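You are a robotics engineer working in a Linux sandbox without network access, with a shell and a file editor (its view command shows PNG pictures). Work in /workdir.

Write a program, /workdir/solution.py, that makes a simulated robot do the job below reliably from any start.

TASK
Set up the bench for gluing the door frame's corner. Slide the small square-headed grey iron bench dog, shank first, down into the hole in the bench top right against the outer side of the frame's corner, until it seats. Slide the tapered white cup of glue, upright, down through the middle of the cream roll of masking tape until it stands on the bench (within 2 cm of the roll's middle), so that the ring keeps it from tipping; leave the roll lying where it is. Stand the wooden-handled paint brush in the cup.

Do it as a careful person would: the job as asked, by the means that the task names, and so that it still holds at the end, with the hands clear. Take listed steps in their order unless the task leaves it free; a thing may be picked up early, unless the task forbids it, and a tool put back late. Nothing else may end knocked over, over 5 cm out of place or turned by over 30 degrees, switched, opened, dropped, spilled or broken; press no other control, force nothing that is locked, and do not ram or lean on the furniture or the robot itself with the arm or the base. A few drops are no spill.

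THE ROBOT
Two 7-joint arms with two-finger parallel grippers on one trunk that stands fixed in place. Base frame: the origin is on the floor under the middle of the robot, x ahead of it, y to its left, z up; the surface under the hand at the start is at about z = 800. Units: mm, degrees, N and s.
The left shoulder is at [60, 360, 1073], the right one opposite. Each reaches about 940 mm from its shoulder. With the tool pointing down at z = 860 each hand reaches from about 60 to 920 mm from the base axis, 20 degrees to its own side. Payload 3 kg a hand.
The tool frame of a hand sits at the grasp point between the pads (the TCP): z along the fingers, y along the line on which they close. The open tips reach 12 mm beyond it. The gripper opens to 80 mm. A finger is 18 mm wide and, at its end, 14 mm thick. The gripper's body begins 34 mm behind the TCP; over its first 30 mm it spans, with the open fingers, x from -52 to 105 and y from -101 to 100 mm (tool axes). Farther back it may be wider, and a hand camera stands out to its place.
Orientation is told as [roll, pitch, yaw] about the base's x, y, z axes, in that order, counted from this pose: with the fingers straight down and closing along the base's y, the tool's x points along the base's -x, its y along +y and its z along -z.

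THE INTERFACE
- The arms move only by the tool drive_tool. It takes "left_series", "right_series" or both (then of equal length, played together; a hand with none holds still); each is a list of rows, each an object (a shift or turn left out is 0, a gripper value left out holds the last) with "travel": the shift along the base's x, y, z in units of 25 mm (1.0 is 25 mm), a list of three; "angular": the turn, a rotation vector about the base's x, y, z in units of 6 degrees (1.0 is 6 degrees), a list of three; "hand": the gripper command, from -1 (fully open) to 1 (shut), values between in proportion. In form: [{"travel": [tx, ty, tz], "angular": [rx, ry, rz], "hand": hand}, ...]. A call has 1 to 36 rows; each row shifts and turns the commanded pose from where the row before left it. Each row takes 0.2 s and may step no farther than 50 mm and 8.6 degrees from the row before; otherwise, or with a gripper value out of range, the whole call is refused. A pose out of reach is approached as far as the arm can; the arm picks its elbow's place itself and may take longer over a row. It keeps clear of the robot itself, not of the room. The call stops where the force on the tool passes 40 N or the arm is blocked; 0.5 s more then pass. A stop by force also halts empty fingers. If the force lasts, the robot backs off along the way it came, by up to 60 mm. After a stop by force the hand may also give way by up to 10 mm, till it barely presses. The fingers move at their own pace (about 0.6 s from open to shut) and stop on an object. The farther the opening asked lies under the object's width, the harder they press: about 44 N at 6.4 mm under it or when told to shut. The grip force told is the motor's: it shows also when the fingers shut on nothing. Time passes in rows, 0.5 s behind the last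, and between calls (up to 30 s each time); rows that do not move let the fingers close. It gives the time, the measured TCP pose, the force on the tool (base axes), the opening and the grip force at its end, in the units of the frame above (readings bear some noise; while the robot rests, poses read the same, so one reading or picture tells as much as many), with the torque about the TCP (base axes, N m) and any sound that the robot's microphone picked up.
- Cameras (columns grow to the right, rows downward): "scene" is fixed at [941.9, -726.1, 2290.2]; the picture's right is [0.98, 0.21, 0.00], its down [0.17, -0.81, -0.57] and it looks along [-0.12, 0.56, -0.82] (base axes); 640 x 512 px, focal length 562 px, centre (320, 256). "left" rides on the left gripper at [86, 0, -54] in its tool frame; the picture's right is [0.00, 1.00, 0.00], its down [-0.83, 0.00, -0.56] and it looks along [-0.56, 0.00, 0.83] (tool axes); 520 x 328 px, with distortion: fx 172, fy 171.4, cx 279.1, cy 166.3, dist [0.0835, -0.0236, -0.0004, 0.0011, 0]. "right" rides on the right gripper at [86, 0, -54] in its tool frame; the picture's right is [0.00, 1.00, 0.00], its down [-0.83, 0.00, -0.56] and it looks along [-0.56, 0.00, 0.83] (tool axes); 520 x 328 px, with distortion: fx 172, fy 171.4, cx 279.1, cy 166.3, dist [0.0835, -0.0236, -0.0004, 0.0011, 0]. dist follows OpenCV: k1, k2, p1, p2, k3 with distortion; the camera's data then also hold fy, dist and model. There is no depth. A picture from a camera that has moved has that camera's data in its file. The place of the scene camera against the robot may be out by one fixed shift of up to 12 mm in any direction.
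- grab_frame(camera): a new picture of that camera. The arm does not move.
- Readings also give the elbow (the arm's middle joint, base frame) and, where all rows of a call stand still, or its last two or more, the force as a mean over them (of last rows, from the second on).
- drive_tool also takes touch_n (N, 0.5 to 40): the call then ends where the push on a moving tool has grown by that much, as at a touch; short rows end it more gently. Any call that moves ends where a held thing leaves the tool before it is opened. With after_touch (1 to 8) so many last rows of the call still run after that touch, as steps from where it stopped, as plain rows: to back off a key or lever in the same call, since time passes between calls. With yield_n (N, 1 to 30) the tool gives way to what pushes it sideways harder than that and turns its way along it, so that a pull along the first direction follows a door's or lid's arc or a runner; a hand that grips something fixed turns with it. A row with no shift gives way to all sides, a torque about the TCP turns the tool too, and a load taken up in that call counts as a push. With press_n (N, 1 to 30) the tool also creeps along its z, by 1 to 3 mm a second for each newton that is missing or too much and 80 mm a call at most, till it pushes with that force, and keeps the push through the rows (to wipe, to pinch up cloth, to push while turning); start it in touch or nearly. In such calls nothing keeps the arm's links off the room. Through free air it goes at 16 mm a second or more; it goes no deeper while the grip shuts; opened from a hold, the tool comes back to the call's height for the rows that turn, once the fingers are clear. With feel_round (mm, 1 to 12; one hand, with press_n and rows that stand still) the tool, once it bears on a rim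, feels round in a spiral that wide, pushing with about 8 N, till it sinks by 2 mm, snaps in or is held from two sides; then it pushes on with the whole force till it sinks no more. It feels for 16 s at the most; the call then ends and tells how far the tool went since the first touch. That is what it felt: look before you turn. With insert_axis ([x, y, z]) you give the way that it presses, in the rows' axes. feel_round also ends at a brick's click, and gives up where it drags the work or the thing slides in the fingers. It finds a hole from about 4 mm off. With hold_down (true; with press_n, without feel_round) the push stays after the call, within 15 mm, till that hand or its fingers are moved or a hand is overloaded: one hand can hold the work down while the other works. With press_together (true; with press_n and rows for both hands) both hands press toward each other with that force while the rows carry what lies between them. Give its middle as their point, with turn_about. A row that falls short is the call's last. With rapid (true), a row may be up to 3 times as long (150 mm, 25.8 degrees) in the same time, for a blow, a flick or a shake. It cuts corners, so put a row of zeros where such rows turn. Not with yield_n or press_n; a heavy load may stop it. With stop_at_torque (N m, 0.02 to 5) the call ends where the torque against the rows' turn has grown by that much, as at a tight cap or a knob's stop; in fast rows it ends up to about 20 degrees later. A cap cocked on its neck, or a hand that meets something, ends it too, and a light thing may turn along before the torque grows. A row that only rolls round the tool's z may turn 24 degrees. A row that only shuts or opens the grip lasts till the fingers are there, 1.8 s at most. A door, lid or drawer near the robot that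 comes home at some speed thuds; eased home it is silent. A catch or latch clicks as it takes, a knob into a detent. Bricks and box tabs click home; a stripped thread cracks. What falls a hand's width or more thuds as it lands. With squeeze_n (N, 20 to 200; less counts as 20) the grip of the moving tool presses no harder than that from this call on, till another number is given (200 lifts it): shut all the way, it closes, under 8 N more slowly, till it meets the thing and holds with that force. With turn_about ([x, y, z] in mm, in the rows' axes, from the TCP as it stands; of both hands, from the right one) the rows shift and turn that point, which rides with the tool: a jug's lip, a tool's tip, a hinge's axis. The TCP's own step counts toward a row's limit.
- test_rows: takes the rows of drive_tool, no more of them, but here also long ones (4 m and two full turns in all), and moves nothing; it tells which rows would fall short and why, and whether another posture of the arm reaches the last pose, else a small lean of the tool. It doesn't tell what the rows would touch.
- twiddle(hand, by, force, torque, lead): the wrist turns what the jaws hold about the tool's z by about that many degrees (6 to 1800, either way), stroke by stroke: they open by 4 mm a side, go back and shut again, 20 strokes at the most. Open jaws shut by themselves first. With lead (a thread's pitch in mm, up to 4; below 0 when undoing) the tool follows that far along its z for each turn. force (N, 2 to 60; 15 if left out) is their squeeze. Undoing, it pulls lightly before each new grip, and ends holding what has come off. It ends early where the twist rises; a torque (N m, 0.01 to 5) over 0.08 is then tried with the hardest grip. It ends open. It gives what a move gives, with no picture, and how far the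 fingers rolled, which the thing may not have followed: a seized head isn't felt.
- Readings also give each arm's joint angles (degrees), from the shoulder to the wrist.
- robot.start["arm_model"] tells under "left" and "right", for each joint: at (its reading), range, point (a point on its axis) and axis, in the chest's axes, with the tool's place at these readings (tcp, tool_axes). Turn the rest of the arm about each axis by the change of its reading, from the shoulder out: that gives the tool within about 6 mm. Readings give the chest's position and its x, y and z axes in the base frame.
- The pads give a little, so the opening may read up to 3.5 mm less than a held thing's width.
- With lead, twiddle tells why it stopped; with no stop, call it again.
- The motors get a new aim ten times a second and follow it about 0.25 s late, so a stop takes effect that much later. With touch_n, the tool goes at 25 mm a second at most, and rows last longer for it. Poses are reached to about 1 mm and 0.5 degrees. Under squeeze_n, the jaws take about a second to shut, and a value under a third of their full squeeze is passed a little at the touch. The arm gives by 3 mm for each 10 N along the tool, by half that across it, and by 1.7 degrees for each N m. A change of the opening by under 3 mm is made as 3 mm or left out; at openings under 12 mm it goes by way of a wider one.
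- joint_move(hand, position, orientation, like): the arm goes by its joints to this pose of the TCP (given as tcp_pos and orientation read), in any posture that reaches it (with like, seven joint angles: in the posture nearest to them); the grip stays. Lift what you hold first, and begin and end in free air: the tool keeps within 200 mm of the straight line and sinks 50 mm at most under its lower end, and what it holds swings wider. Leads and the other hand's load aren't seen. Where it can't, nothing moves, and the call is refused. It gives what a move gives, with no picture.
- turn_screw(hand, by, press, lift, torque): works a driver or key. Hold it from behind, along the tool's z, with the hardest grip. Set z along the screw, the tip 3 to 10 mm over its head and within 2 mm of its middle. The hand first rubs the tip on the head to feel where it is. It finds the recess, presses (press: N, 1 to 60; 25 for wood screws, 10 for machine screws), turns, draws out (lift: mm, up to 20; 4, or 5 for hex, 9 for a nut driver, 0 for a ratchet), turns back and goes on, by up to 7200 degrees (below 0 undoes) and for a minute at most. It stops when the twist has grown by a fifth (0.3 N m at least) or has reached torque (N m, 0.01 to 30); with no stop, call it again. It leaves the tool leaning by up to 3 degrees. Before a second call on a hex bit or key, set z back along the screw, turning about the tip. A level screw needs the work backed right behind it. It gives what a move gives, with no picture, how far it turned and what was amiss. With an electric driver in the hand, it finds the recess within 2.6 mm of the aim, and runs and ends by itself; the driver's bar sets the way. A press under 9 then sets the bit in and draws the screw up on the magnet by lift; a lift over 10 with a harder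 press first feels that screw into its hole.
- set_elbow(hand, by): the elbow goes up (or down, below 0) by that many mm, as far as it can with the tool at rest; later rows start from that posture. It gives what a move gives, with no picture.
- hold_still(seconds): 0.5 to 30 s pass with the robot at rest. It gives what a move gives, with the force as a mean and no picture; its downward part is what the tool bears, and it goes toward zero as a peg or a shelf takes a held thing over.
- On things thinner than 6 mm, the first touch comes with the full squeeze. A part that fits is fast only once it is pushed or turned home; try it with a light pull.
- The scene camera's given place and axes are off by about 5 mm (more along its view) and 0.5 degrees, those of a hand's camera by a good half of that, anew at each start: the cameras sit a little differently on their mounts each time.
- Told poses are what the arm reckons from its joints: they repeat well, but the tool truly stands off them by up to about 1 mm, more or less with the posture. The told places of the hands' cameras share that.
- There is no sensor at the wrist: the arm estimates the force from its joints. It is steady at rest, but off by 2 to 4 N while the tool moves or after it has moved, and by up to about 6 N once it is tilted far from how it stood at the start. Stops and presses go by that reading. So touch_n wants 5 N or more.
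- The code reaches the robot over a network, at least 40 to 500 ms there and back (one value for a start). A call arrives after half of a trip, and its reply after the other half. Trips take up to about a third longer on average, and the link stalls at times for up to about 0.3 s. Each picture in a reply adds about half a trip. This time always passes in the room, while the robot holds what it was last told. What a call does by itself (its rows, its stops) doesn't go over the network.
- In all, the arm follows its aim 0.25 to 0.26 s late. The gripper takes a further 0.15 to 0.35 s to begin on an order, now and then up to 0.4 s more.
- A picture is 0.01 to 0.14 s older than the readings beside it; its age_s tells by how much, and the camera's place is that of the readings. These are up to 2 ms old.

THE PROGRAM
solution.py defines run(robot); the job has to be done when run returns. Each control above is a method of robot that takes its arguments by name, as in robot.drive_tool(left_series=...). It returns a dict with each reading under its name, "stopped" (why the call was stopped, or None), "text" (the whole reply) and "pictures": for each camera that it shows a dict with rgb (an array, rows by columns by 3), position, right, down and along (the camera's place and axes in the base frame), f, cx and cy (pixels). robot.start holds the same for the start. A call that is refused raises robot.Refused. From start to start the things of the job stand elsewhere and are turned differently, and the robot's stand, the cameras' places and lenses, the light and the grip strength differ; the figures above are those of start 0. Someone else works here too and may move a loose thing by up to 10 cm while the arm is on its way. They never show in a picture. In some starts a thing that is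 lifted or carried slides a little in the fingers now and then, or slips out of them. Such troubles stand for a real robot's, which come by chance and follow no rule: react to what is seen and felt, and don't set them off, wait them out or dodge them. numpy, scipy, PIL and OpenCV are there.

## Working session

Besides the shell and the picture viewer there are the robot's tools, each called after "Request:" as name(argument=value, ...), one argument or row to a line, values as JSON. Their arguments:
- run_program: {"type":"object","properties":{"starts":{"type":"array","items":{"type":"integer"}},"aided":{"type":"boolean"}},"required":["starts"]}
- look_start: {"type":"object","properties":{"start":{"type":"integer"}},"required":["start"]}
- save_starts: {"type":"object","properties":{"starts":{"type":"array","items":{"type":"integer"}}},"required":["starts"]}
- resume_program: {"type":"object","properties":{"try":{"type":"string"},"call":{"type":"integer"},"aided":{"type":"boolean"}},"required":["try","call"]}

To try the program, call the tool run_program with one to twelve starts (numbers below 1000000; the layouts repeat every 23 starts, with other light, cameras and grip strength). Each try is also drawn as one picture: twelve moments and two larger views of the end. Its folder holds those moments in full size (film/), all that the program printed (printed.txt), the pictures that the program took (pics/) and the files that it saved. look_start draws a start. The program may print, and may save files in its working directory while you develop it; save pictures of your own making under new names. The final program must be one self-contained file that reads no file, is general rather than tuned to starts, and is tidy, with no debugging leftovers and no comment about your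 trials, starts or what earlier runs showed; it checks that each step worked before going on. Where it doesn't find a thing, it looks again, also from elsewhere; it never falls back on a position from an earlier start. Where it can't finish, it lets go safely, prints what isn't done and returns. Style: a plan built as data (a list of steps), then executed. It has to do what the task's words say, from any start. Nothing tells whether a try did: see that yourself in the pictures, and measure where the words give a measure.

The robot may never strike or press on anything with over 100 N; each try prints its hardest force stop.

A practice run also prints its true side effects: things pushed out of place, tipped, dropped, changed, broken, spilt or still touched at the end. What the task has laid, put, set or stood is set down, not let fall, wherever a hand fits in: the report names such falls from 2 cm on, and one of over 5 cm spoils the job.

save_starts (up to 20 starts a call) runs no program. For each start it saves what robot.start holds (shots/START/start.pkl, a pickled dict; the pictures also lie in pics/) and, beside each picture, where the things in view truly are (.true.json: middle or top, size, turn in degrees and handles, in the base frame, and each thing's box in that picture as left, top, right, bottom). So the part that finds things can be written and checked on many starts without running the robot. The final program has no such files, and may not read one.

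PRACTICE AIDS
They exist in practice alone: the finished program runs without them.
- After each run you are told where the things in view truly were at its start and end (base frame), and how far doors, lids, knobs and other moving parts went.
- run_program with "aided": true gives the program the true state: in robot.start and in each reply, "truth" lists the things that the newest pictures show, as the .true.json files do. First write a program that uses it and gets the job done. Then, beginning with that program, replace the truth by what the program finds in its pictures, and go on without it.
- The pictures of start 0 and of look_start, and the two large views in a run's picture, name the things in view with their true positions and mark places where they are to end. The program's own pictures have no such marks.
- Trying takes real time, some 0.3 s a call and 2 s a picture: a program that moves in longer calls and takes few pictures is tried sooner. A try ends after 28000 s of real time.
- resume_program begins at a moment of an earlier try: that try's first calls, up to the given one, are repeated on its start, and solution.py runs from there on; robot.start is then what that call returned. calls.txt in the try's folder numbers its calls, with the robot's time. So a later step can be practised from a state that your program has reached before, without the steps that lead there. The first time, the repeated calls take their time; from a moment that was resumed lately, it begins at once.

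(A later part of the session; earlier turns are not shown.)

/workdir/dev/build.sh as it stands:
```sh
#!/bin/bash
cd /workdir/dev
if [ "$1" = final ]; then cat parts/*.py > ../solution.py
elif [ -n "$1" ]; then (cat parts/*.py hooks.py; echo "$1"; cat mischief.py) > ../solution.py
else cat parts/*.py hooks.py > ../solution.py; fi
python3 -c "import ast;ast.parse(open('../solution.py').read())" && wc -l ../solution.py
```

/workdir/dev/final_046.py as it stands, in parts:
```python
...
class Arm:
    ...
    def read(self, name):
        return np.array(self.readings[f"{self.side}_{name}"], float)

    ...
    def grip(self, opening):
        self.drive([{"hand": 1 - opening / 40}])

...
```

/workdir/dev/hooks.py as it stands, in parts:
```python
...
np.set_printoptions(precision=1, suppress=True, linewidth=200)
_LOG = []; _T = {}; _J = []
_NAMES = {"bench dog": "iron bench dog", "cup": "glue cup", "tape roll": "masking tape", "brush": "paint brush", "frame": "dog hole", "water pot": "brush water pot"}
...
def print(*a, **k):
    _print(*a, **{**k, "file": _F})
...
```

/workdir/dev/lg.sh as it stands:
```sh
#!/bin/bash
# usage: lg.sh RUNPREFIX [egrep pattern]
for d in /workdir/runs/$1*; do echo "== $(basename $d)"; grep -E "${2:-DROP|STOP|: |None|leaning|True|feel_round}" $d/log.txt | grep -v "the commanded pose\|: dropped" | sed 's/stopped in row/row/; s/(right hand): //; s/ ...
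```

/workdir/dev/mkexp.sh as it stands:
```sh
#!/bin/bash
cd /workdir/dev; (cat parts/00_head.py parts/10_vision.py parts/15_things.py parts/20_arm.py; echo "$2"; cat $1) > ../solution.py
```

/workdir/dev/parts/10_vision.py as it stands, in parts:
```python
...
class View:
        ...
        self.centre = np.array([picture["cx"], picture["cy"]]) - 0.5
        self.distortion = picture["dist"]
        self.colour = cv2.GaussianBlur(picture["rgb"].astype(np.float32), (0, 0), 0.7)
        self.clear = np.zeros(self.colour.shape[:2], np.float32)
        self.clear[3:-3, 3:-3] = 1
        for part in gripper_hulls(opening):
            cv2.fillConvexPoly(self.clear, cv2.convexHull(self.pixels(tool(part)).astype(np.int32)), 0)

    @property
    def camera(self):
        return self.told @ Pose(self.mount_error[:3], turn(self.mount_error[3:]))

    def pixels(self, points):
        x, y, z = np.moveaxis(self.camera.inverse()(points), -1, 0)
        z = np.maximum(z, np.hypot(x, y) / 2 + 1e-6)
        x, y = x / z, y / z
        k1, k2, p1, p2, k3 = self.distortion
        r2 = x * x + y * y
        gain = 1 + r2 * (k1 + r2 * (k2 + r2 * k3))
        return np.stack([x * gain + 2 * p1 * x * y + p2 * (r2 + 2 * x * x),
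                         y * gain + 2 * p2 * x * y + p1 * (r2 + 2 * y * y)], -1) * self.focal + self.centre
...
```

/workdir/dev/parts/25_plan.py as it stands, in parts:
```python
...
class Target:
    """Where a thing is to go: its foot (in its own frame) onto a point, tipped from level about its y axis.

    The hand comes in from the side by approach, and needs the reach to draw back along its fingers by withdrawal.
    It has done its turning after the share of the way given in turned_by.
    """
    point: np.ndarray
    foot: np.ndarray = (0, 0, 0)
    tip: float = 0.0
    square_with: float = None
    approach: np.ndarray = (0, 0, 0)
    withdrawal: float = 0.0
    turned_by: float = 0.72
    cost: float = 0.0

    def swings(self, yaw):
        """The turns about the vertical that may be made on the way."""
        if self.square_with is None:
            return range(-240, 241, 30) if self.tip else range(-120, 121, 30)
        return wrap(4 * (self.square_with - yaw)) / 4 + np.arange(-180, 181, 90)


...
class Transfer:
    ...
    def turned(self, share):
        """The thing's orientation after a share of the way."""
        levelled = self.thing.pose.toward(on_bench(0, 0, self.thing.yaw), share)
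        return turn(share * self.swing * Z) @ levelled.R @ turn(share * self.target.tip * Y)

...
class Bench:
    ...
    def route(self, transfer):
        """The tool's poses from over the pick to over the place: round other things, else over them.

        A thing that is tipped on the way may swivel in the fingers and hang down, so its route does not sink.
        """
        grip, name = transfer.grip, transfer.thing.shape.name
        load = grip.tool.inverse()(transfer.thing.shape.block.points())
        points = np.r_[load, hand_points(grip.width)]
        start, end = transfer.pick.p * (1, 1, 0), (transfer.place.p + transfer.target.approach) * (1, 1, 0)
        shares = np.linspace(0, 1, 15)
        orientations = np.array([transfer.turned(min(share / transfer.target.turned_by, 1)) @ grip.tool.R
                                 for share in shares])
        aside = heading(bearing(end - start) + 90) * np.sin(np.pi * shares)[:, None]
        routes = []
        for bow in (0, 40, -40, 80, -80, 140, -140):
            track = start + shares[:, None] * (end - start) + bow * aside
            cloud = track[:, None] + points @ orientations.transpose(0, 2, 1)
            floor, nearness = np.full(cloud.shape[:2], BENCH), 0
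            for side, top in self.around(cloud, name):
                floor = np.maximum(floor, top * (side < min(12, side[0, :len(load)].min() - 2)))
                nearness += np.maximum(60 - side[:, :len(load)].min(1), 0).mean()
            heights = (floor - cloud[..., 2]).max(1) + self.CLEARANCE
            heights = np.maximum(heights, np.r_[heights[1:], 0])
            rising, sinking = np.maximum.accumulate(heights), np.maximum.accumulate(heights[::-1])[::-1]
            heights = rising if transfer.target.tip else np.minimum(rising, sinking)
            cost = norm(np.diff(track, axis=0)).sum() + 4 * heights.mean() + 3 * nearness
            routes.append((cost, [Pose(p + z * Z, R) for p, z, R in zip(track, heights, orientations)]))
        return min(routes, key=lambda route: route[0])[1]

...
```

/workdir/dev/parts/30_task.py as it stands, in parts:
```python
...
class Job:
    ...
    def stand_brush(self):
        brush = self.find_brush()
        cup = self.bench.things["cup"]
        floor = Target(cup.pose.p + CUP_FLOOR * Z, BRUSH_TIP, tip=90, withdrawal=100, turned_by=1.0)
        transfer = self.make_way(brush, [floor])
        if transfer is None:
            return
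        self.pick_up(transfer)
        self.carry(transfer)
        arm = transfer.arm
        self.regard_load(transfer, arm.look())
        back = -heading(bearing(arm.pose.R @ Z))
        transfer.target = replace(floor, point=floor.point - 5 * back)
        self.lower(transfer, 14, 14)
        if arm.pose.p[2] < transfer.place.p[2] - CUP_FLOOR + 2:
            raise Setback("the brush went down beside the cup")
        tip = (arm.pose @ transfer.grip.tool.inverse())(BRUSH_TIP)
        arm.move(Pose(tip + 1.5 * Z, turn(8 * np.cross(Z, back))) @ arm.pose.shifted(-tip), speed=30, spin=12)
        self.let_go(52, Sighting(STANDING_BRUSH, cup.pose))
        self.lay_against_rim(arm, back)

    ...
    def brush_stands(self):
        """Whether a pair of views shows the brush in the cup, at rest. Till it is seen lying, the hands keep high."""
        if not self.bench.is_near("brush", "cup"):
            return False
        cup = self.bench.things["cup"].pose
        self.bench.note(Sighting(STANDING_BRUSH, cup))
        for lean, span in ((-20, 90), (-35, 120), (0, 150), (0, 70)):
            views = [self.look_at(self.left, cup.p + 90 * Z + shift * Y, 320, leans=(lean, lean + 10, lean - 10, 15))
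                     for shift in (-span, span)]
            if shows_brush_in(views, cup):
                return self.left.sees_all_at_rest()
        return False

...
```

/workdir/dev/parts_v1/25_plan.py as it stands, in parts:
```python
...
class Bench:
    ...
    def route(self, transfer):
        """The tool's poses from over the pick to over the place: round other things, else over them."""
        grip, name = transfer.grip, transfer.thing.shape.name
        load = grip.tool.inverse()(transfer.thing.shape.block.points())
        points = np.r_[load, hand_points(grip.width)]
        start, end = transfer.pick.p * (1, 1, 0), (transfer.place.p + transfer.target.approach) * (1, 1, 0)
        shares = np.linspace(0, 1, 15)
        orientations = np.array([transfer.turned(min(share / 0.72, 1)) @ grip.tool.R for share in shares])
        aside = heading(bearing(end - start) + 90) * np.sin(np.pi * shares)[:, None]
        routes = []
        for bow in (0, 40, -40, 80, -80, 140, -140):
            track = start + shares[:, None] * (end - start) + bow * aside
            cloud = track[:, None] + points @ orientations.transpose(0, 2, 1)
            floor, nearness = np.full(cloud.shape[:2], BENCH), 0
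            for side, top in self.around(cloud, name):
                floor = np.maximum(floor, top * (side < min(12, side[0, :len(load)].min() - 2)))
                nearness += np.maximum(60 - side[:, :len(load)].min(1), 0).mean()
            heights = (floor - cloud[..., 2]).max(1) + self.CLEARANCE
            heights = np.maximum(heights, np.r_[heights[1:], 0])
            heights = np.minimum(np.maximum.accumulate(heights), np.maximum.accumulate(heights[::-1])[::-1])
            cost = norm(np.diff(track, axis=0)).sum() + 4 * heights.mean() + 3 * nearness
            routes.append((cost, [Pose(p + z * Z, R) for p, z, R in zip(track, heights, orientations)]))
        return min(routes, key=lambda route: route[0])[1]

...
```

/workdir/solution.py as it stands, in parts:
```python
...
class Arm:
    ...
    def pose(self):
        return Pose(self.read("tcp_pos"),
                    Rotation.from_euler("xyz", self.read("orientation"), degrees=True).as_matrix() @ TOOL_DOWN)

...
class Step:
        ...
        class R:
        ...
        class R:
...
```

View /workdir/dev/a.png

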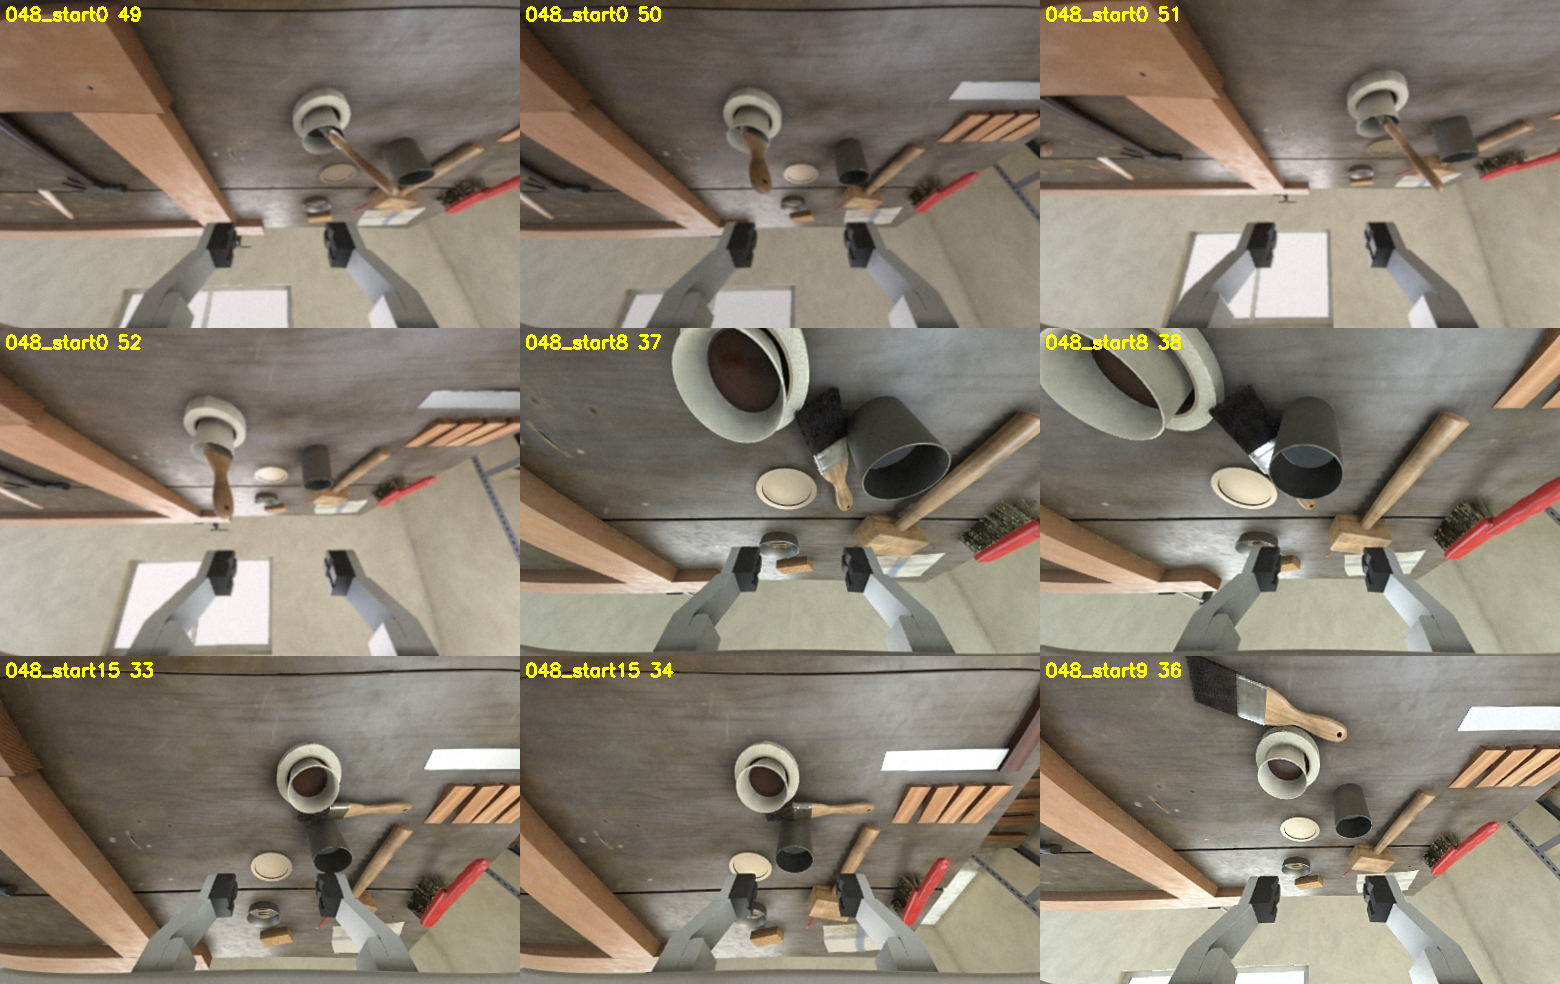

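```bash
cd /workdir/dev; python3 - <<'EOF'
def sub(f,a,b):
    s=open(f).read(); assert s.count(a)==1,(f,a,s.count(a)); open(f,'w').write(s.replace(a,b))
T='parts/30_task.py'; H='parts/15_things.py'; P='parts/25_plan.py'
sub(P,'''        orientations = np.array([transfer.turned(min(share / transfer.target.turned_by, 1)) @ grip.tool.R
                                 for share in shares])
''','''        orientations = np.array([transfer.turned(min(share / 0.72, 1)) @ grip.tool.R for share in shares])
''')
sub(P,'''    It has done its turning after the share of the way given in turned_by.
''','')
sub(P,'''    turned_by: float = 0.72
''','')
sub(T,", turned_by=1.0)",")")
sub(T,"((-20, 90), (-35, 120), (0, 150), (0, 70))","((-20, 90), (-35, 120), (-20, 160), (0, 150))")
EOF
diff <(cat parts/*.py) final_046.py; ./build.sh 'DROPS={}; ENDS=3; CUT=(2,3)'
```

```text
30c30
<     """A thing is seen from nowhere or out of both hands' reach, so further tries are of little use."""
---
>     """A thing is seen from nowhere or out of both hands' reach, so a further try is of no use."""
581c581
< def shows_brush_in(views, cup):
---
> def shows_brush_in(view, cup):
588c588
<         return fit(views, STANDING_BRUSH, place, np.array([10, 3, 3, 4, 4]), (10, 5, 3, 2))[1]
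---
>         return fit([view], STANDING_BRUSH, place, np.array([10, 3, 3, 4, 4]), (10, 5, 3, 2))[1]
590c590
<     return any(support(lean, yaw) > 0.45 for lean, yaw in product((BRUSH_LEAN, 0), range(0, 360, 10)))
---
>     return any(support(lean, yaw) > 0.5 for lean, yaw in product((BRUSH_LEAN, 0), range(0, 360, 10)))
629,631c629
<     BRUSH: [grip_from_above(x, 14.5, yaw, 0, width, 0.3) for x, width in ((-38, 30), (75, 50)) for yaw in (0, 180)]
<     + [grip_from_above(x, 15.5, yaw, lean, width, 0.6, 16) for x, width in ((-55, 29), (82, 50)) for yaw in (0, 180)
<        for lean in (-25, 25)],
---
>     BRUSH: [grip_from_above(x, 14.5, yaw, 0, width, 0.3) for x, width in ((-38, 30), (75, 50)) for yaw in (0, 180)],
1140,1142c1138
<             if brush and brush.support > 0.6:
<                 if brush.middle[2] < BENCH + BRUSH.block.top / 2 + 4:
<                     brush = flat or refine(views, BRUSH, on_bench(*brush.pose.p[:2], brush.yaw))
---
>             if brush and brush.support > 0.6 and (not flat or brush.tilt > 3):
1429c1425
<         """Whether a pair of views shows the brush in the cup, at rest. Till it is seen lying, the hands keep high."""
---
>         """Whether two views show the brush in the cup, at rest. Until it is seen lying, the hands keep above it."""
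1434,1437c1430,1433
<         for lean, span in ((-20, 90), (-35, 120), (-20, 160), (0, 150)):
<             views = [self.look_at(self.left, cup.p + 90 * Z + shift * Y, 320, leans=(lean, lean + 10, lean - 10, 15))
<                      for shift in (-span, span)]
<             if shows_brush_in(views, cup):
---
>         witnesses = 0
>         for shift, distance in ((-90, 300), (90, 300), (-150, 330), (150, 330), (-40, 300), (40, 300)):
>             witnesses += shows_brush_in(self.look_at(self.left, cup.p + 90 * Z + shift * Y, distance), cup)
>             if witnesses == 2:
1484d1479
<     dead_ends = 0
1485a1481
>         dead_end = False
1490c1486
<             dead_ends += isinstance(trouble, DeadEnd)
---
>             dead_end = isinstance(trouble, DeadEnd)
1498c1494
<         if dead_ends == 3:
---
>         if dead_end:
1701 ../solution.py
```

Request:
run_program(
  starts=[15,13,5,11,6,10,14,18],
  aided=true,
)

```text
start 15: the program ran to its end; ended at 367 s after 254 calls; force stops 0; side effects: none; picture: runs/049_start15/film.png
truly, at the start (base frame, mm): iron bench dog middle [535.0, -256.0, 837.0], turned 30.0 degrees; dog hole top [648.0, -130.0, 760.0], turned -90.0 degrees; glue cup middle [387.0, 96.0, 838.0], turned 97.0 degrees; bench end top [1130.0, 500.0, 800.0], turned -90.0 degrees; paint brush middle [606.0, 337.0, 808.0], turned -82.0 degrees
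truly, at the end (base frame, mm): iron bench dog middle [535.0, -256.0, 837.0], turned 30.0 degrees; dog hole top [648.0, -130.0, 760.0], turned -90.0 degrees; glue cup middle [807.0, 418.0, 838.0], turned 99.0 degrees; bench end top [1130.0, 500.0, 800.0], turned -90.0 degrees; paint brush middle [796.0, 388.0, 908.0], turned 69.0 degrees; packing block middle [350.0, 650.0, 820.0], turned -90.0 degrees; packing block middle [500.0, 650.0, 820.0], turned -90.0 degrees; tape measure middle [587.0, -490.0, 833.0], turned -90.0 degrees

start 13: the program ran to its end; ended at 424 s after 241 calls; force stops 0; side effects: none; picture: runs/049_start13/film.png
truly, at the start (base frame, mm): iron bench dog middle [556.0, -254.0, 837.0], turned -153.0 degrees; dog hole top [598.0, -80.0, 760.0], turned -90.0 degrees; glue cup middle [345.0, 158.0, 838.0], turned -92.0 degrees; bench end top [1080.0, 550.0, 800.0], turned -90.0 degrees; paint brush middle [343.0, 407.0, 808.0], turned 124.0 degrees; masking tape middle [641.0, 475.0, 812.0], turned -90.0 degrees; tape measure middle [537.0, -440.0, 833.0], turned -90.0 degrees
truly, at the end (base frame, mm): iron bench dog middle [556.0, -254.0, 837.0], turned -153.0 degrees; dog hole top [598.0, -80.0, 760.0], turned -90.0 degrees; glue cup middle [644.0, 473.0, 838.0], turned -94.0 degrees; bench end top [1080.0, 550.0, 800.0], turned -90.0 degrees; paint brush middle [628.0, 500.0, 908.0], turned -58.0 degrees; packing block middle [450.0, 700.0, 820.0], turned -90.0 degrees; packing block middle [300.0, 700.0, 820.0], turned -90.0 degrees; tape measure middle [537.0, -440.0, 833.0], turned -90.0 degrees

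start 5: the program ran to its end; ended at 411 s after 249 calls; force stops 0; side effects: none; picture: runs/049_start5/film.png
truly, at the start (base frame, mm): iron bench dog middle [462.0, -296.0, 837.0], turned -126.0 degrees; dog hole top [598.0, -130.0, 760.0], turned -90.0 degrees; glue cup middle [450.0, -89.0, 838.0], turned -15.0 degrees; bench end top [1080.0, 500.0, 800.0], turned -90.0 degrees; paint brush middle [462.0, 348.0, 808.0], turned 137.0 degrees; masking tape middle [662.0, 223.0, 812.0], turned -90.0 degrees; tape measure middle [537.0, -490.0, 833.0], turned -90.0 degrees
truly, at the end (base frame, mm): iron bench dog middle [462.0, -296.0, 837.0], turned -126.0 degrees; dog hole top [598.0, -130.0, 760.0], turned -90.0 degrees; glue cup middle [662.0, 223.0, 838.0], turned -14.0 degrees; paint brush middle [652.0, 253.0, 908.0], turned -71.0 degrees; packing block middle [450.0, 650.0, 820.0], turned -90.0 degrees; packing block middle [300.0, 650.0, 820.0], turned -90.0 degrees; tape measure middle [537.0, -490.0, 833.0], turned -90.0 degrees

start 11: the program ran to its end; ended at 532 s after 344 calls; force stops 0; side effects: none; picture: runs/049_start11/film.png
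truly, at the start (base frame, mm): iron bench dog middle [568.0, -264.0, 837.0], turned -64.0 degrees; dog hole top [598.0, -80.0, 760.0], turned -90.0 degrees; glue cup middle [337.0, 77.0, 838.0], turned -159.0 degrees; bench end top [1080.0, 550.0, 800.0], turned -90.0 degrees; paint brush middle [513.0, 287.0, 808.0], turned 146.0 degrees; tape measure middle [537.0, -440.0, 833.0], turned -90.0 degrees
truly, at the end (base frame, mm): iron bench dog middle [568.0, -264.0, 837.0], turned -64.0 degrees; dog hole top [598.0, -80.0, 760.0], turned -90.0 degrees; glue cup middle [799.0, 220.0, 838.0], turned -154.0 degrees; bench end top [1080.0, 550.0, 800.0], turned -90.0 degrees; paint brush middle [780.0, 246.0, 908.0], turned -55.0 degrees; packing block middle [450.0, 700.0, 820.0], turned -90.0 degrees; packing block middle [300.0, 700.0, 820.0], turned -90.0 degrees; tape measure middle [537.0, -440.0, 833.0], turned -90.0 degrees

start 6: the program ran to its end; ended at 444 s after 285 calls; force stops 0; side effects: none; picture: runs/049_start6/film.png
truly, at the start (base frame, mm): iron bench dog middle [616.0, -268.0, 837.0], turned -56.0 degrees; dog hole top [648.0, -30.0, 760.0], turned -90.0 degrees; glue cup middle [332.0, 148.0, 838.0], turned 161.0 degrees; bench end top [1130.0, 600.0, 800.0], turned -90.0 degrees; paint brush middle [544.0, 430.0, 808.0], turned 109.0 degrees; tape measure middle [587.0, -390.0, 833.0], turned -90.0 degrees
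truly, at the end (base frame, mm): iron bench dog middle [616.0, -268.0, 837.0], turned -56.0 degrees; glue cup middle [959.0, 262.0, 838.0], turned -81.0 degrees; bench end top [1130.0, 600.0, 800.0], turned -90.0 degrees; paint brush middle [931.0, 277.0, 908.0], turned -29.0 degrees; packing block middle [350.0, 750.0, 820.0], turned -90.0 degrees; packing block middle [500.0, 750.0, 820.0], turned -90.0 degrees; tape measure middle [587.0, -390.0, 833.0], turned -90.0 degrees

start 10: the program ran to its end; ended at 460 s after 275 calls; force stops 0; side effects: none; picture: runs/049_start10/film.png
truly, at the start (base frame, mm): iron bench dog middle [580.0, 14.0, 837.0], turned 87.0 degrees; dog hole top [598.0, 120.0, 760.0], turned -90.0 degrees; glue cup middle [480.0, 347.0, 838.0], turned 102.0 degrees; bench end top [1080.0, 750.0, 800.0], turned -90.0 degrees; paint brush middle [513.0, 513.0, 808.0], turned 145.0 degrees; tape measure middle [537.0, -240.0, 833.0], turned -90.0 degrees
truly, at the end (base frame, mm): iron bench dog middle [580.0, 14.0, 837.0], turned 87.0 degrees; dog hole top [598.0, 120.0, 760.0], turned -90.0 degrees; glue cup middle [885.0, 494.0, 838.0], turned 72.0 degrees; bench end top [1080.0, 750.0, 800.0], turned -90.0 degrees; paint brush middle [857.0, 509.0, 908.0], turned -28.0 degrees; packing block middle [450.0, 900.0, 820.0], turned -90.0 degrees; packing block middle [300.0, 900.0, 820.0], turned -90.0 degrees

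start 14: the program ran to its end; ended at 379 s after 249 calls; force stops 0; side effects: none; picture: runs/049_start14/film.png
truly, at the start (base frame, mm): iron bench dog middle [533.0, -229.0, 837.0], turned -54.0 degrees; dog hole top [648.0, -30.0, 760.0], turned -90.0 degrees; glue cup middle [505.0, 170.0, 838.0], turned 73.0 degrees; bench end top [1130.0, 600.0, 800.0], turned -90.0 degrees; paint brush middle [483.0, 417.0, 808.0], turned 29.0 degrees; tape measure middle [587.0, -390.0, 833.0], turned -90.0 degrees
truly, at the end (base frame, mm): iron bench dog middle [533.0, -229.0, 837.0], turned -54.0 degrees; glue cup middle [860.0, 393.0, 838.0], turned 72.0 degrees; bench end top [1130.0, 600.0, 800.0], turned -90.0 degrees; paint brush middle [844.0, 421.0, 908.0], turned -62.0 degrees; packing block middle [350.0, 750.0, 820.0], turned -90.0 degrees; packing block middle [500.0, 750.0, 820.0], turned -90.0 degrees; tape measure middle [587.0, -390.0, 833.0], turned -90.0 degrees

start 18: the program ran to its end; ended at 375 s after 240 calls; force stops 0; side effects: none; picture: runs/049_start18/film.png
truly, at the start (base frame, mm): iron bench dog middle [473.0, -425.0, 837.0], turned -173.0 degrees; dog hole top [598.0, -80.0, 760.0], turned -90.0 degrees; glue cup middle [479.0, 77.0, 838.0], turned 21.0 degrees; bench end top [1080.0, 550.0, 800.0], turned -90.0 degrees; paint brush middle [679.0, 309.0, 808.0], turned 66.0 degrees; tape measure middle [537.0, -440.0, 833.0], turned -90.0 degrees
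truly, at the end (base frame, mm): iron bench dog middle [473.0, -425.0, 837.0], turned -173.0 degrees; dog hole top [598.0, -80.0, 760.0], turned -90.0 degrees; glue cup middle [879.0, 260.0, 838.0], turned 20.0 degrees; bench end top [1080.0, 550.0, 800.0], turned -90.0 degrees; paint brush middle [862.0, 286.0, 908.0], turned -56.0 degrees; packing block middle [450.0, 700.0, 820.0], turned -90.0 degrees; packing block middle [300.0, 700.0, 820.0], turned -90.0 degrees; tape measure middle [537.0, -440.0, 833.0], turned -90.0 degrees
```

```bash
cd /workdir; dev/lg.sh 049 'ENDS|STOP|: |None|leaning|brush_stands T|lowered|at rest F' 130 | grep -v "^\[[0-9]*\] lowered.*xx"; grep -h "confirm BRUSH" runs/049*/log.txt | awk '{for(i=1;i<=NF;i++) if($i=="sup") print $(i+1)}' | sort | head -8 | xargs
```

```text
== 049_start10
[164] lowered dz 1.3 [1.1 0.3 0.9] held err [0.  0.4 0.7] tilt 1
[189] ENDS: grip 0 [-55.    0.   15.5]
[222] lowered dz -0.1 [1.4 0.4 1.1] held err [ 1.2 -1.5  0.4] tilt 1
[250] ENDS: grip 2 [-55.    0.   15.5]
[268] STOP [522.8 458.5 843.5] row 5 the held thing left the tool; the comman
[295] ENDS: grip 3 [-55.    0.   15.5]
[315] STOP [486.2 403.2 844.1] row 16 the held thing left the tool; the comma
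[362] STOP [640.1 549.2 968. ] row 17 the held thing left the tool; the comma
[418] lowered dz -1.7 [ 0.2 -2.3  1. ] held err [-1.3  0.7 -1.7] tilt 95
[446] brush score: 0.72 [[649.0, 409.0, 1110.0], [649.0, 589.0, 1110.0]] #54
[454] brush_stands True #57
Done: the dog is seated, the cup stands in the roll and the brush in the cup.
== 049_start11
[163] lowered dz 1.2 [ 0.3  0.4 -0.7] held err [ 1.   0.  -0.1] tilt 2
[181] ENDS: grip 3 [-55.    0.   15.5]
[208] lowered dz -0.1 [-0.7 -0.4  0. ] held err [ 0.6 -0.1  0.6] tilt 1
[230] ENDS: grip 6 [82.   0.  15.5]
[258] lowered dz -0.1 [ 2.1 -1.7 -1.2] held err [-1.1  0.8  0.6] tilt 0
[282] ENDS: grip 0 [-55.    0.   15.5]
[313] lowered dz 0.0 [-1.7 -0.6  1.2] held err [ 0.6 -2.1  0.5] tilt 0
[358] STOP [445.6 197.3 871.3] row 4 the held thing left the tool; the comman
[398] STOP [468.2 212.7 889.6] row 6 the held thing left the tool; the comman
[438] STOP [461.9 194.6 872.3] row 4 the held thing left the tool; the comman
[494] lowered dz 0.3 [ 2.8 -3.3 -2.7] held err [ 1.2 -1.   0.3] tilt 91
[521] brush score: 0.73 [[564.0, 131.0, 1113.0], [565.0, 312.0, 1113.0]] #66
[528] brush_stands True #69
Done: the dog is seated, the cup stands in the roll and the brush in the cup.
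== 049_start13
[168] lowered dz 1.0 [ 0.5  0.1 -1. ] held err [-0.4  0.6  0.5] tilt 1
[188] plan None 1.3s
[188] ENDS: grip 2 [-55.    0.   15.5]
[220] lowered dz -0.4 [-0.3  0.   2.7] held err [-1.7  1.8  0.1] tilt 1
[242] ENDS: grip 3 [-55.    0.   15.5]
[268] lowered dz -0.1 [-0.2  0.3 -0.4] held err [-0.7  0.   0.4] tilt 1
[288] ENDS: grip 4 [82.   0.  15.5]
[323] lowered dz 0.0 [ 0.8 -0.4  2.7] held err [ 0.8 -0.3  0.4] tilt 0
[385] lowered dz -1.3 [-0.1  0.3  1.5] held err [-1.7  1.2 -1.2] tilt 92
[413] brush score: 0.64 [[412.0, 382.0, 1112.0], [413.0, 563.0, 1113.0]] #48
[421] brush_stands True #51
Done: the dog is seated, the cup stands in the roll and the brush in the cup.
== 049_start14
[148] lowered dz 0.2 [-0.8 -0.8  1.3] held err [ 1.3  0.2 -0.4] tilt 0
[166] ENDS: grip 4 [82.   0.  15.5]
[192] lowered dz -0.1 [-1.2  0.   0.9] held err [-0.1 -0.1  0.5] tilt 1
[213] ENDS: grip 6 [82.   0.  15.5]
[240] lowered dz -1.0 [-0.9 -0.7  2.1] held err [ 3.7  1.9 -0.4] tilt 0
[264] ENDS: grip 5 [82.   0.  15.5]
[288] lowered dz 0.0 [-2.1 -1.8  0.1] held err [0.5 0.6 0.5] tilt 0
[346] lowered dz 0.5 [-0.6  0.4  1.2] held err [ 0.4 -1.1  0.5] tilt 91
[370] brush score: 0.70 [[625.0, 303.0, 1110.0], [624.0, 483.0, 1110.0]] #48
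[376] brush_stands True #51
Done: the dog is seated, the cup stands in the roll and the brush in the cup.
== 049_start15
[145] lowered dz 0.2 [-0.7  0.8  0.4] held err [ 1.   0.3 -0.2] tilt 1
[161] ENDS: grip 4 [82.   0.  15.5]
[185] lowered dz -0.2 [-0.9  1.6 -0.6] held err [ 1.2 -0.   0.3] tilt 0
[206] ENDS: grip 7 [82.   0.  15.5]
[230] lowered dz -0.2 [-1.2  0.5 -1.2] held err [ 0.3 -1.   0.3] tilt 0
[251] ENDS: grip 6 [82.   0.  15.5]
[278] lowered dz 0.0 [-2.1  0.1  3.4] held err [ 0.2 -1.   0.6] tilt 0
[336] lowered dz 1.7 [-1.7  0.7  0.6] held err [4.1 6.5 1.7] tilt 85
[358] brush score: 0.72 [[574.0, 335.0, 1113.0], [576.0, 515.0, 1112.0]] #48
[364] brush_stands True #51
Done: the dog is seated, the cup stands in the roll and the brush in the cup.
== 049_start18
[155] lowered dz 0.5 [0.6 1.6 0.6] held err [-0.4  1.7  0. ] tilt 0
[171] ENDS: grip 1 [-55.    0.   15.5]
stand the brush in the cup: the hand met something on its way down to the brush
[205] ENDS: grip 2 [-55.    0.   15.5]
[226] STOP [514.4 145.6 843.4] row 12 the held thing left the tool; the comma
[251] ENDS: grip 0 [-55.    0.   15.5]
[276] STOP [523.  138.5 842.8] row 7 the held thing left the tool; the comma
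[338] lowered dz -0.5 [ 0.   1.4 -1.5] held err [-0.2  2.5 -0.5] tilt 90
[364] brush score: 0.76 [[652.0, 176.0, 1112.0], [652.0, 356.0, 1112.0]] #48
[370] brush_stands True #51
Done: the dog is seated, the cup stands in the roll and the brush in the cup.
== 049_start5
[164] lowered dz 0.2 [ 0.1 -0.8  0.6] held err [ 0.2 -0.7 -0.3] tilt 0
[184] ENDS: grip 2 [-55.    0.   15.5]
[211] lowered dz 0.3 [-0.5 -0.7  2.4] held err [0.8 0.8 0.8] tilt 1
[236] ENDS: grip 1 [-55.    0.   15.5]
[263] lowered dz 0.1 [0.4 1.  1. ] held err [ 1.2 -0.4  0.6] tilt 1
[286] ENDS: grip 2 [-55.    0.   15.5]
[313] lowered dz 0.2 [1.  1.1 1.2] held err [0.3 1.2 0.7] tilt 1
[371] lowered dz 0.2 [1.1 0.8 3.1] held err [ 0.6 -0.8  0.2] tilt 91
[399] brush score: 0.72 [[428.0, 132.0, 1109.0], [429.0, 313.0, 1109.0]] #48
[406] brush_stands True #51
Done: the dog is seated, the cup stands in the roll and the brush in the cup.
== 049_start6
[159] lowered dz 0.6 [0.2 0.3 0.8] held err [0.8 1.1 0.2] tilt 1
[182] ENDS: grip 0 [-55.    0.   15.5]
stand the brush in the cup: the brush has moved
[219] ENDS: grip 0 [-55.    0.   15.5]
[252] lowered dz 0.0 [-1.2  1.8  0.6] held err [ 0.4 -3.2  0.5] tilt 0
[281] ENDS: grip 4 [82.   0.  15.5]
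[310] lowered dz -0.2 [ 1.1 -1.   1.8] held err [ 0.2 -0.8  0.3] tilt 0
[352] STOP [619.3 373.  949.7] row 14 the held thing left the tool; the comma
[409] lowered dz -1.3 [-0.4 -0.8  0.6] held err [ 4.2 -1.8 -1.3] tilt 88
[434] brush score: 0.69 [[731.0, 172.0, 1112.0], [731.0, 353.0, 1113.0]] #55
[440] brush_stands True #58
Done: the dog is seated, the cup stands in the roll and the brush in the cup.
0.81 0.86 0.86 0.87 0.93 0.93 0.93 0.94
```

```bash
cd /workdir; dev/build.sh final; awk 'length>120' solution.py | wc -l; python3 -m pyflakes solution.py 2>/dev/null; grep -n "tilt\b" solution.py | head; cp solution.py dev/final_050.py
```

```text
1512 ../solution.py
0
260:    def tilt(self):
384:    """The best supported sighting near any of the poses, with its tilt and height measured too."""
503:def against_frame(yaw, tilt):
505:    R = turn(yaw * Z) @ turn(tilt * Y)
510:def cocked(yaw, direction, tilt):
512:    return Pose(Z - 7 * heading(direction), turn(tilt * heading(direction + 90)) @ turn(yaw * Z))
515:AGAINST_FRAME = [against_frame(yaw, tilt) for yaw in range(-36, 37, 12) for tilt in range(15, 70, 6)]
516:COCKED = [cocked(yaw, direction, tilt).shifted((x, y, 0)) for yaw in range(-36, 37, 18)
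517:          for direction in range(-120, 121, 30) for tilt in range(8, 33, 6) for x, y in product((-2, 2), repeat=2)]
565:def propped_up(tilt):
```

```bash
cd /workdir/dev; python3 - <<'EOF'
s=open('parts/10_vision.py').read()
a='''    @property
    def tilt(self):
        return np.degrees(np.arccos(min(self.pose.R[2, 2], 1)))

'''
assert s.count(a)==1; open('parts/10_vision.py','w').write(s.replace(a,''))
h=open('hooks.py').read()
open('hooks.py','w').write(h.replace("_LOG = [];","Sighting.tilt = property(lambda s: np.degrees(np.arccos(min(s.pose.R[2, 2], 1))))\n_LOG = [];"))
EOF
./build.sh final; cd ..; python3 - <<'EOF'
import ast,re,collections
src=open('solution.py').read(); t=ast.parse(src)
names=[n.name for n in ast.walk(t) if isinstance(n,(ast.FunctionDef,ast.ClassDef))]
names+=[x.id for n in t.body if isinstance(n,ast.Assign) for x in ast.walk(n) if isinstance(x,ast.Name) and isinstance(x.ctx,ast.Store)]
names+=[a.asname or a.name for n in t.body if isinstance(n,(ast.Import,ast.ImportFrom)) for a in n.names]
use=collections.Counter([n.id for n in ast.walk(t) if isinstance(n,ast.Name) and isinstance(n.ctx,ast.Load)]+[n.attr for n in ast.walk(t) if isinstance(n,ast.Attribute)])
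print('unused:',sorted({n for n in names if not use[n]}))
EOF
cp solution.py dev/final_050.py
```

```text
1508 ../solution.py
unused: ['__add__', '__call__', '__init__', '__matmul__', 'run']
```

Request:
run_program(
  starts=[121,122,123,124,125,126,127,128,129,130,131,132],
)

```text
start 121: the program ran to its end; ended at 342 s after 218 calls; force stops 0; side effects: none; picture: runs/050_start121/film.png
truly, at the start (base frame, mm): iron bench dog middle [616.0, -268.0, 837.0], turned -56.0 degrees; dog hole top [648.0, -30.0, 760.0], turned -90.0 degrees; glue cup middle [332.0, 148.0, 838.0], turned 161.0 degrees; bench end top [1130.0, 600.0, 800.0], turned -90.0 degrees; paint brush middle [544.0, 430.0, 808.0], turned 109.0 degrees
truly, at the end (base frame, mm): dog hole top [648.0, -30.0, 760.0], turned -90.0 degrees; glue cup middle [968.0, 256.0, 838.0], turned -84.0 degrees; bench end top [1130.0, 600.0, 800.0], turned -90.0 degrees; paint brush middle [943.0, 275.0, 908.0], turned -36.0 degrees; packing block middle [350.0, 750.0, 820.0], turned -90.0 degrees; packing block middle [500.0, 750.0, 820.0], turned -90.0 degrees; tape measure middle [587.0, -390.0, 833.0], turned -90.0 degrees
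stand the brush in the cup: the left hand was stopped in row 8 (left hand): the held thing left the tool; the commanded pose is now the measured one
Done: the dog is seated, the cup stands in the roll and the brush in the cup.

start 122: the program ran to its end; ended at 459 s after 305 calls; force stops 0; side effects: none; picture: runs/050_start122/film.png
truly, at the start (base frame, mm): iron bench dog middle [595.0, -357.0, 837.0], turned 180.0 degrees; dog hole top [648.0, -230.0, 760.0], turned -90.0 degrees; glue cup middle [724.0, -19.0, 838.0], turned -21.0 degrees; bench end top [1130.0, 400.0, 800.0], turned -90.0 degrees; paint brush middle [584.0, 92.0, 808.0], turned 118.0 degrees; masking tape middle [756.0, 193.0, 812.0], turned -90.0 degrees
truly, at the end (base frame, mm): iron bench dog middle [648.0, -231.0, 797.0], turned 180.0 degrees; dog hole top [648.0, -230.0, 760.0], turned -90.0 degrees; glue cup middle [758.0, 194.0, 838.0], turned -21.0 degrees; paint brush middle [737.0, 218.0, 908.0], turned -49.0 degrees; packing block middle [350.0, 550.0, 820.0], turned -90.0 degrees; packing block middle [500.0, 550.0, 820.0], turned -90.0 degrees; tape measure middle [587.0, -590.0, 833.0], turned -90.0 degrees
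stand the brush in the cup: the left hand was stopped in row 17 (left hand): the held thing left the tool; the commanded pose is now the measured one
stand the brush in the cup: the left hand was stopped in row 4 (left hand): the held thing left the tool; the commanded pose is now the measured one
stand the brush in the cup: the hand met something on its way down to the brush
Done: the dog is seated, the cup stands in the roll and the brush in the cup.

start 123: the program ran to its end; ended at 322 s after 181 calls; force stops 0; side effects: none; picture: runs/050_start123/film.png
truly, at the start (base frame, mm): iron bench dog middle [523.0, -331.0, 837.0], turned -92.0 degrees; dog hole top [598.0, -130.0, 760.0], turned -90.0 degrees; glue cup middle [503.0, -119.0, 838.0], turned 127.0 degrees; bench end top [1080.0, 500.0, 800.0], turned -90.0 degrees; paint brush middle [478.0, 99.0, 808.0], turned 131.0 degrees; masking tape middle [829.0, 325.0, 812.0], turned -90.0 degrees; tape measure middle [537.0, -490.0, 833.0], turned -90.0 degrees
truly, at the end (base frame, mm): iron bench dog middle [597.0, -131.0, 797.0], turned -90.0 degrees; dog hole top [598.0, -130.0, 760.0], turned -90.0 degrees; glue cup middle [831.0, 324.0, 838.0], turned 126.0 degrees; bench end top [1080.0, 500.0, 800.0], turned -90.0 degrees; paint brush middle [809.0, 348.0, 908.0], turned -48.0 degrees; packing block middle [450.0, 650.0, 820.0], turned -90.0 degrees; packing block middle [300.0, 650.0, 820.0], turned -90.0 degrees; tape measure middle [537.0, -490.0, 833.0], turned -90.0 degrees
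Done: the dog is seated, the cup stands in the roll and the brush in the cup.

start 124: the program ran to its end; ended at 473 s after 266 calls; force stops 0; side effects: none; picture: runs/050_start124/film.png
truly, at the start (base frame, mm): iron bench dog middle [546.0, -104.0, 837.0], turned -49.0 degrees; dog hole top [648.0, -30.0, 760.0], turned -90.0 degrees; glue cup middle [717.0, 348.0, 838.0], turned 46.0 degrees; bench end top [1130.0, 600.0, 800.0], turned -90.0 degrees; paint brush middle [583.0, 146.0, 808.0], turned -77.0 degrees
truly, at the end (base frame, mm): iron bench dog middle [648.0, -30.0, 797.0], turned 89.0 degrees; glue cup middle [845.0, 448.0, 838.0], turned 47.0 degrees; bench end top [1130.0, 600.0, 800.0], turned -90.0 degrees; paint brush middle [837.0, 417.0, 908.0], turned 76.0 degrees; packing block middle [350.0, 750.0, 820.0], turned -90.0 degrees; packing block middle [500.0, 750.0, 820.0], turned -90.0 degrees; tape measure middle [587.0, -390.0, 833.0], turned -90.0 degrees
seat the bench dog in the hole: the right hand was stopped in row 8 (right hand): the held thing left the tool; the commanded pose is now the measured one
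seat the bench dog in the hole: the right hand was stopped in row 10 (right hand): the held thing left the tool; the commanded pose is now the measured one
Done: the dog is seated, the cup stands in the roll and the brush in the cup.

start 125: the program ran to its end; ended at 302 s after 181 calls; force stops 0; side effects: none; picture: runs/050_start125/film.png
truly, at the start (base frame, mm): iron bench dog middle [580.0, 14.0, 837.0], turned 87.0 degrees; dog hole top [598.0, 120.0, 760.0], turned -90.0 degrees; glue cup middle [480.0, 347.0, 838.0], turned 102.0 degrees; bench end top [1080.0, 750.0, 800.0], turned -90.0 degrees; paint brush middle [513.0, 513.0, 808.0], turned 145.0 degrees; tape measure middle [537.0, -240.0, 833.0], turned -90.0 degrees
truly, at the end (base frame, mm): iron bench dog middle [598.0, 121.0, 797.0], turned 90.0 degrees; glue cup middle [878.0, 499.0, 838.0], turned 73.0 degrees; bench end top [1080.0, 750.0, 800.0], turned -90.0 degrees; paint brush middle [852.0, 517.0, 908.0], turned -34.0 degrees; packing block middle [450.0, 900.0, 820.0], turned -90.0 degrees; packing block middle [300.0, 900.0, 820.0], turned -90.0 degrees
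Done: the dog is seated, the cup stands in the roll and the brush in the cup.

start 126: the program ran to its end; ended at 285 s after 183 calls; force stops 0; side effects: none; picture: runs/050_start126/film.png
truly, at the start (base frame, mm): iron bench dog middle [568.0, -264.0, 837.0], turned -64.0 degrees; dog hole top [598.0, -80.0, 760.0], turned -90.0 degrees; glue cup middle [337.0, 77.0, 838.0], turned -159.0 degrees; bench end top [1080.0, 550.0, 800.0], turned -90.0 degrees; paint brush middle [513.0, 287.0, 808.0], turned 146.0 degrees; masking tape middle [797.0, 220.0, 812.0], turned -90.0 degrees; tape measure middle [537.0, -440.0, 833.0], turned -90.0 degrees
truly, at the end (base frame, mm): iron bench dog middle [598.0, -81.0, 797.0], turned -91.0 degrees; dog hole top [598.0, -80.0, 760.0], turned -90.0 degrees; glue cup middle [801.0, 220.0, 838.0], turned -159.0 degrees; bench end top [1080.0, 550.0, 800.0], turned -90.0 degrees; paint brush middle [773.0, 237.0, 908.0], turned -32.0 degrees; packing block middle [450.0, 700.0, 820.0], turned -90.0 degrees; packing block middle [300.0, 700.0, 820.0], turned -90.0 degrees; tape measure middle [537.0, -440.0, 833.0], turned -90.0 degrees
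Done: the dog is seated, the cup stands in the roll and the brush in the cup.

start 127: the program ran to its end; ended at 367 s after 202 calls; force stops 0; side effects: none; picture: runs/050_start127/film.png
truly, at the start (base frame, mm): iron bench dog middle [504.0, -441.0, 837.0], turned 140.0 degrees; dog hole top [598.0, -180.0, 760.0], turned -90.0 degrees; glue cup middle [416.0, -33.0, 838.0], turned -162.0 degrees; bench end top [1080.0, 450.0, 800.0], turned -90.0 degrees; paint brush middle [418.0, 150.0, 808.0], turned 64.0 degrees; tape measure middle [537.0, -540.0, 833.0], turned -90.0 degrees
truly, at the end (base frame, mm): iron bench dog middle [598.0, -180.0, 797.0], turned 179.0 degrees; dog hole top [598.0, -180.0, 760.0], turned -90.0 degrees; glue cup middle [759.0, 388.0, 838.0], turned -161.0 degrees; bench end top [1080.0, 450.0, 800.0], turned -90.0 degrees; paint brush middle [757.0, 419.0, 908.0], turned -85.0 degrees; packing block middle [450.0, 600.0, 820.0], turned -90.0 degrees; packing block middle [300.0, 600.0, 820.0], turned -90.0 degrees; tape measure middle [537.0, -540.0, 833.0], turned -90.0 degrees
stand the brush in the cup: the brush has moved
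Done: the dog is seated, the cup stands in the roll and the brush in the cup.

start 128: the program ran to its end; ended at 301 s after 181 calls; force stops 0; side effects: none; picture: runs/050_start128/film.png
truly, at the start (base frame, mm): iron bench dog middle [556.0, -254.0, 837.0], turned -153.0 degrees; dog hole top [598.0, -80.0, 760.0], turned -90.0 degrees; glue cup middle [345.0, 158.0, 838.0], turned -92.0 degrees; bench end top [1080.0, 550.0, 800.0], turned -90.0 degrees; paint brush middle [343.0, 407.0, 808.0], turned 124.0 degrees; masking tape middle [641.0, 475.0, 812.0], turned -90.0 degrees
truly, at the end (base frame, mm): iron bench dog middle [598.0, -80.0, 797.0], turned 180.0 degrees; dog hole top [598.0, -80.0, 760.0], turned -90.0 degrees; glue cup middle [642.0, 475.0, 838.0], turned -93.0 degrees; bench end top [1080.0, 550.0, 800.0], turned -90.0 degrees; paint brush middle [641.0, 508.0, 908.0], turned -88.0 degrees; packing block middle [450.0, 700.0, 820.0], turned -90.0 degrees; packing block middle [300.0, 700.0, 820.0], turned -90.0 degrees; tape measure middle [537.0, -440.0, 833.0], turned -90.0 degrees
Done: the dog is seated, the cup stands in the roll and the brush in the cup.

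start 129: the program ran to its end; ended at 336 s after 221 calls; force stops 0; side effects: none; picture: runs/050_start129/film.png
truly, at the start (base frame, mm): iron bench dog middle [533.0, -229.0, 837.0], turned -54.0 degrees; dog hole top [648.0, -30.0, 760.0], turned -90.0 degrees; glue cup middle [505.0, 170.0, 838.0], turned 73.0 degrees; bench end top [1130.0, 600.0, 800.0], turned -90.0 degrees; paint brush middle [483.0, 417.0, 808.0], turned 29.0 degrees; tape measure middle [587.0, -390.0, 833.0], turned -90.0 degrees
truly, at the end (base frame, mm): iron bench dog middle [648.0, -30.0, 797.0], turned -90.0 degrees; glue cup middle [858.0, 392.0, 838.0], turned 81.0 degrees; bench end top [1130.0, 600.0, 800.0], turned -90.0 degrees; paint brush middle [842.0, 420.0, 907.0], turned -61.0 degrees; packing block middle [350.0, 750.0, 820.0], turned -90.0 degrees; packing block middle [500.0, 750.0, 820.0], turned -90.0 degrees; tape measure middle [587.0, -390.0, 833.0], turned -90.0 degrees
seat the bench dog in the hole: the right hand was stopped in row 5 (right hand): the held thing left the tool; the commanded pose is now the measured one
seat the bench dog in the hole: the right hand was stopped in row 5 (right hand): the held thing left the tool; the commanded pose is now the measured one
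Done: the dog is seated, the cup stands in the roll and the brush in the cup.

start 130: the program ran to its end; ended at 300 s after 182 calls; force stops 0; side effects: none; picture: runs/050_start130/film.png
truly, at the start (base frame, mm): iron bench dog middle [535.0, -256.0, 837.0], turned 30.0 degrees; dog hole top [648.0, -130.0, 760.0], turned -90.0 degrees; glue cup middle [387.0, 96.0, 838.0], turned 97.0 degrees; bench end top [1130.0, 500.0, 800.0], turned -90.0 degrees; paint brush middle [606.0, 337.0, 808.0], turned -82.0 degrees
truly, at the end (base frame, mm): iron bench dog middle [648.0, -130.0, 797.0], turned 0.0 degrees; dog hole top [648.0, -130.0, 760.0], turned -90.0 degrees; glue cup middle [811.0, 419.0, 838.0], turned 97.0 degrees; bench end top [1130.0, 500.0, 800.0], turned -90.0 degrees; paint brush middle [800.0, 389.0, 908.0], turned 69.0 degrees; packing block middle [350.0, 650.0, 820.0], turned -90.0 degrees; packing block middle [500.0, 650.0, 820.0], turned -90.0 degrees; tape measure middle [587.0, -490.0, 833.0], turned -90.0 degrees
Done: the dog is seated, the cup stands in the roll and the brush in the cup.

start 131: the program ran to its end; ended at 268 s after 183 calls; force stops 0; side effects: none; picture: runs/050_start131/film.png
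truly, at the start (base frame, mm): iron bench dog middle [469.0, -231.0, 837.0], turned -45.0 degrees; dog hole top [598.0, -80.0, 760.0], turned -90.0 degrees; glue cup middle [550.0, 154.0, 838.0], turned -68.0 degrees; bench end top [1080.0, 550.0, 800.0], turned -90.0 degrees; paint brush middle [480.0, 447.0, 808.0], turned 116.0 degrees; masking tape middle [693.0, 303.0, 812.0], turned -90.0 degrees
truly, at the end (base frame, mm): iron bench dog middle [598.0, -81.0, 797.0], turned -91.0 degrees; dog hole top [598.0, -80.0, 760.0], turned -90.0 degrees; glue cup middle [695.0, 303.0, 838.0], turned -66.0 degrees; bench end top [1080.0, 550.0, 800.0], turned -90.0 degrees; paint brush middle [682.0, 332.0, 908.0], turned -64.0 degrees; packing block middle [450.0, 700.0, 820.0], turned -90.0 degrees; packing block middle [300.0, 700.0, 820.0], turned -90.0 degrees; tape measure middle [537.0, -440.0, 833.0], turned -90.0 degrees
Done: the dog is seated, the cup stands in the roll and the brush in the cup.

start 132: the program ran to its end; ended at 421 s after 266 calls; force stops 0; side effects: none; picture: runs/050_start132/film.png
truly, at the start (base frame, mm): iron bench dog middle [526.0, -299.0, 837.0], turned 176.0 degrees; dog hole top [648.0, -130.0, 760.0], turned -90.0 degrees; glue cup middle [573.0, 83.0, 838.0], turned 128.0 degrees; bench end top [1130.0, 500.0, 800.0], turned -90.0 degrees; paint brush middle [611.0, 279.0, 808.0], turned 85.0 degrees; masking tape middle [728.0, 313.0, 812.0], turned -90.0 degrees
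truly, at the end (base frame, mm): iron bench dog middle [649.0, -130.0, 797.0], turned 180.0 degrees; dog hole top [648.0, -130.0, 760.0], turned -90.0 degrees; glue cup middle [728.0, 311.0, 838.0], turned 129.0 degrees; bench end top [1130.0, 500.0, 800.0], turned -90.0 degrees; paint brush middle [730.0, 343.0, 908.0], turned -93.0 degrees; packing block middle [350.0, 650.0, 820.0], turned -90.0 degrees; packing block middle [500.0, 650.0, 820.0], turned -90.0 degrees; tape measure middle [587.0, -490.0, 833.0], turned -90.0 degrees
stand the brush in the cup: the brush has moved
stand the brush in the cup: the left hand was stopped in row 5 (left hand): the held thing left the tool; the commanded pose is now the measured one
Done: the dog is seated, the cup stands in the roll and the brush in the cup.
```

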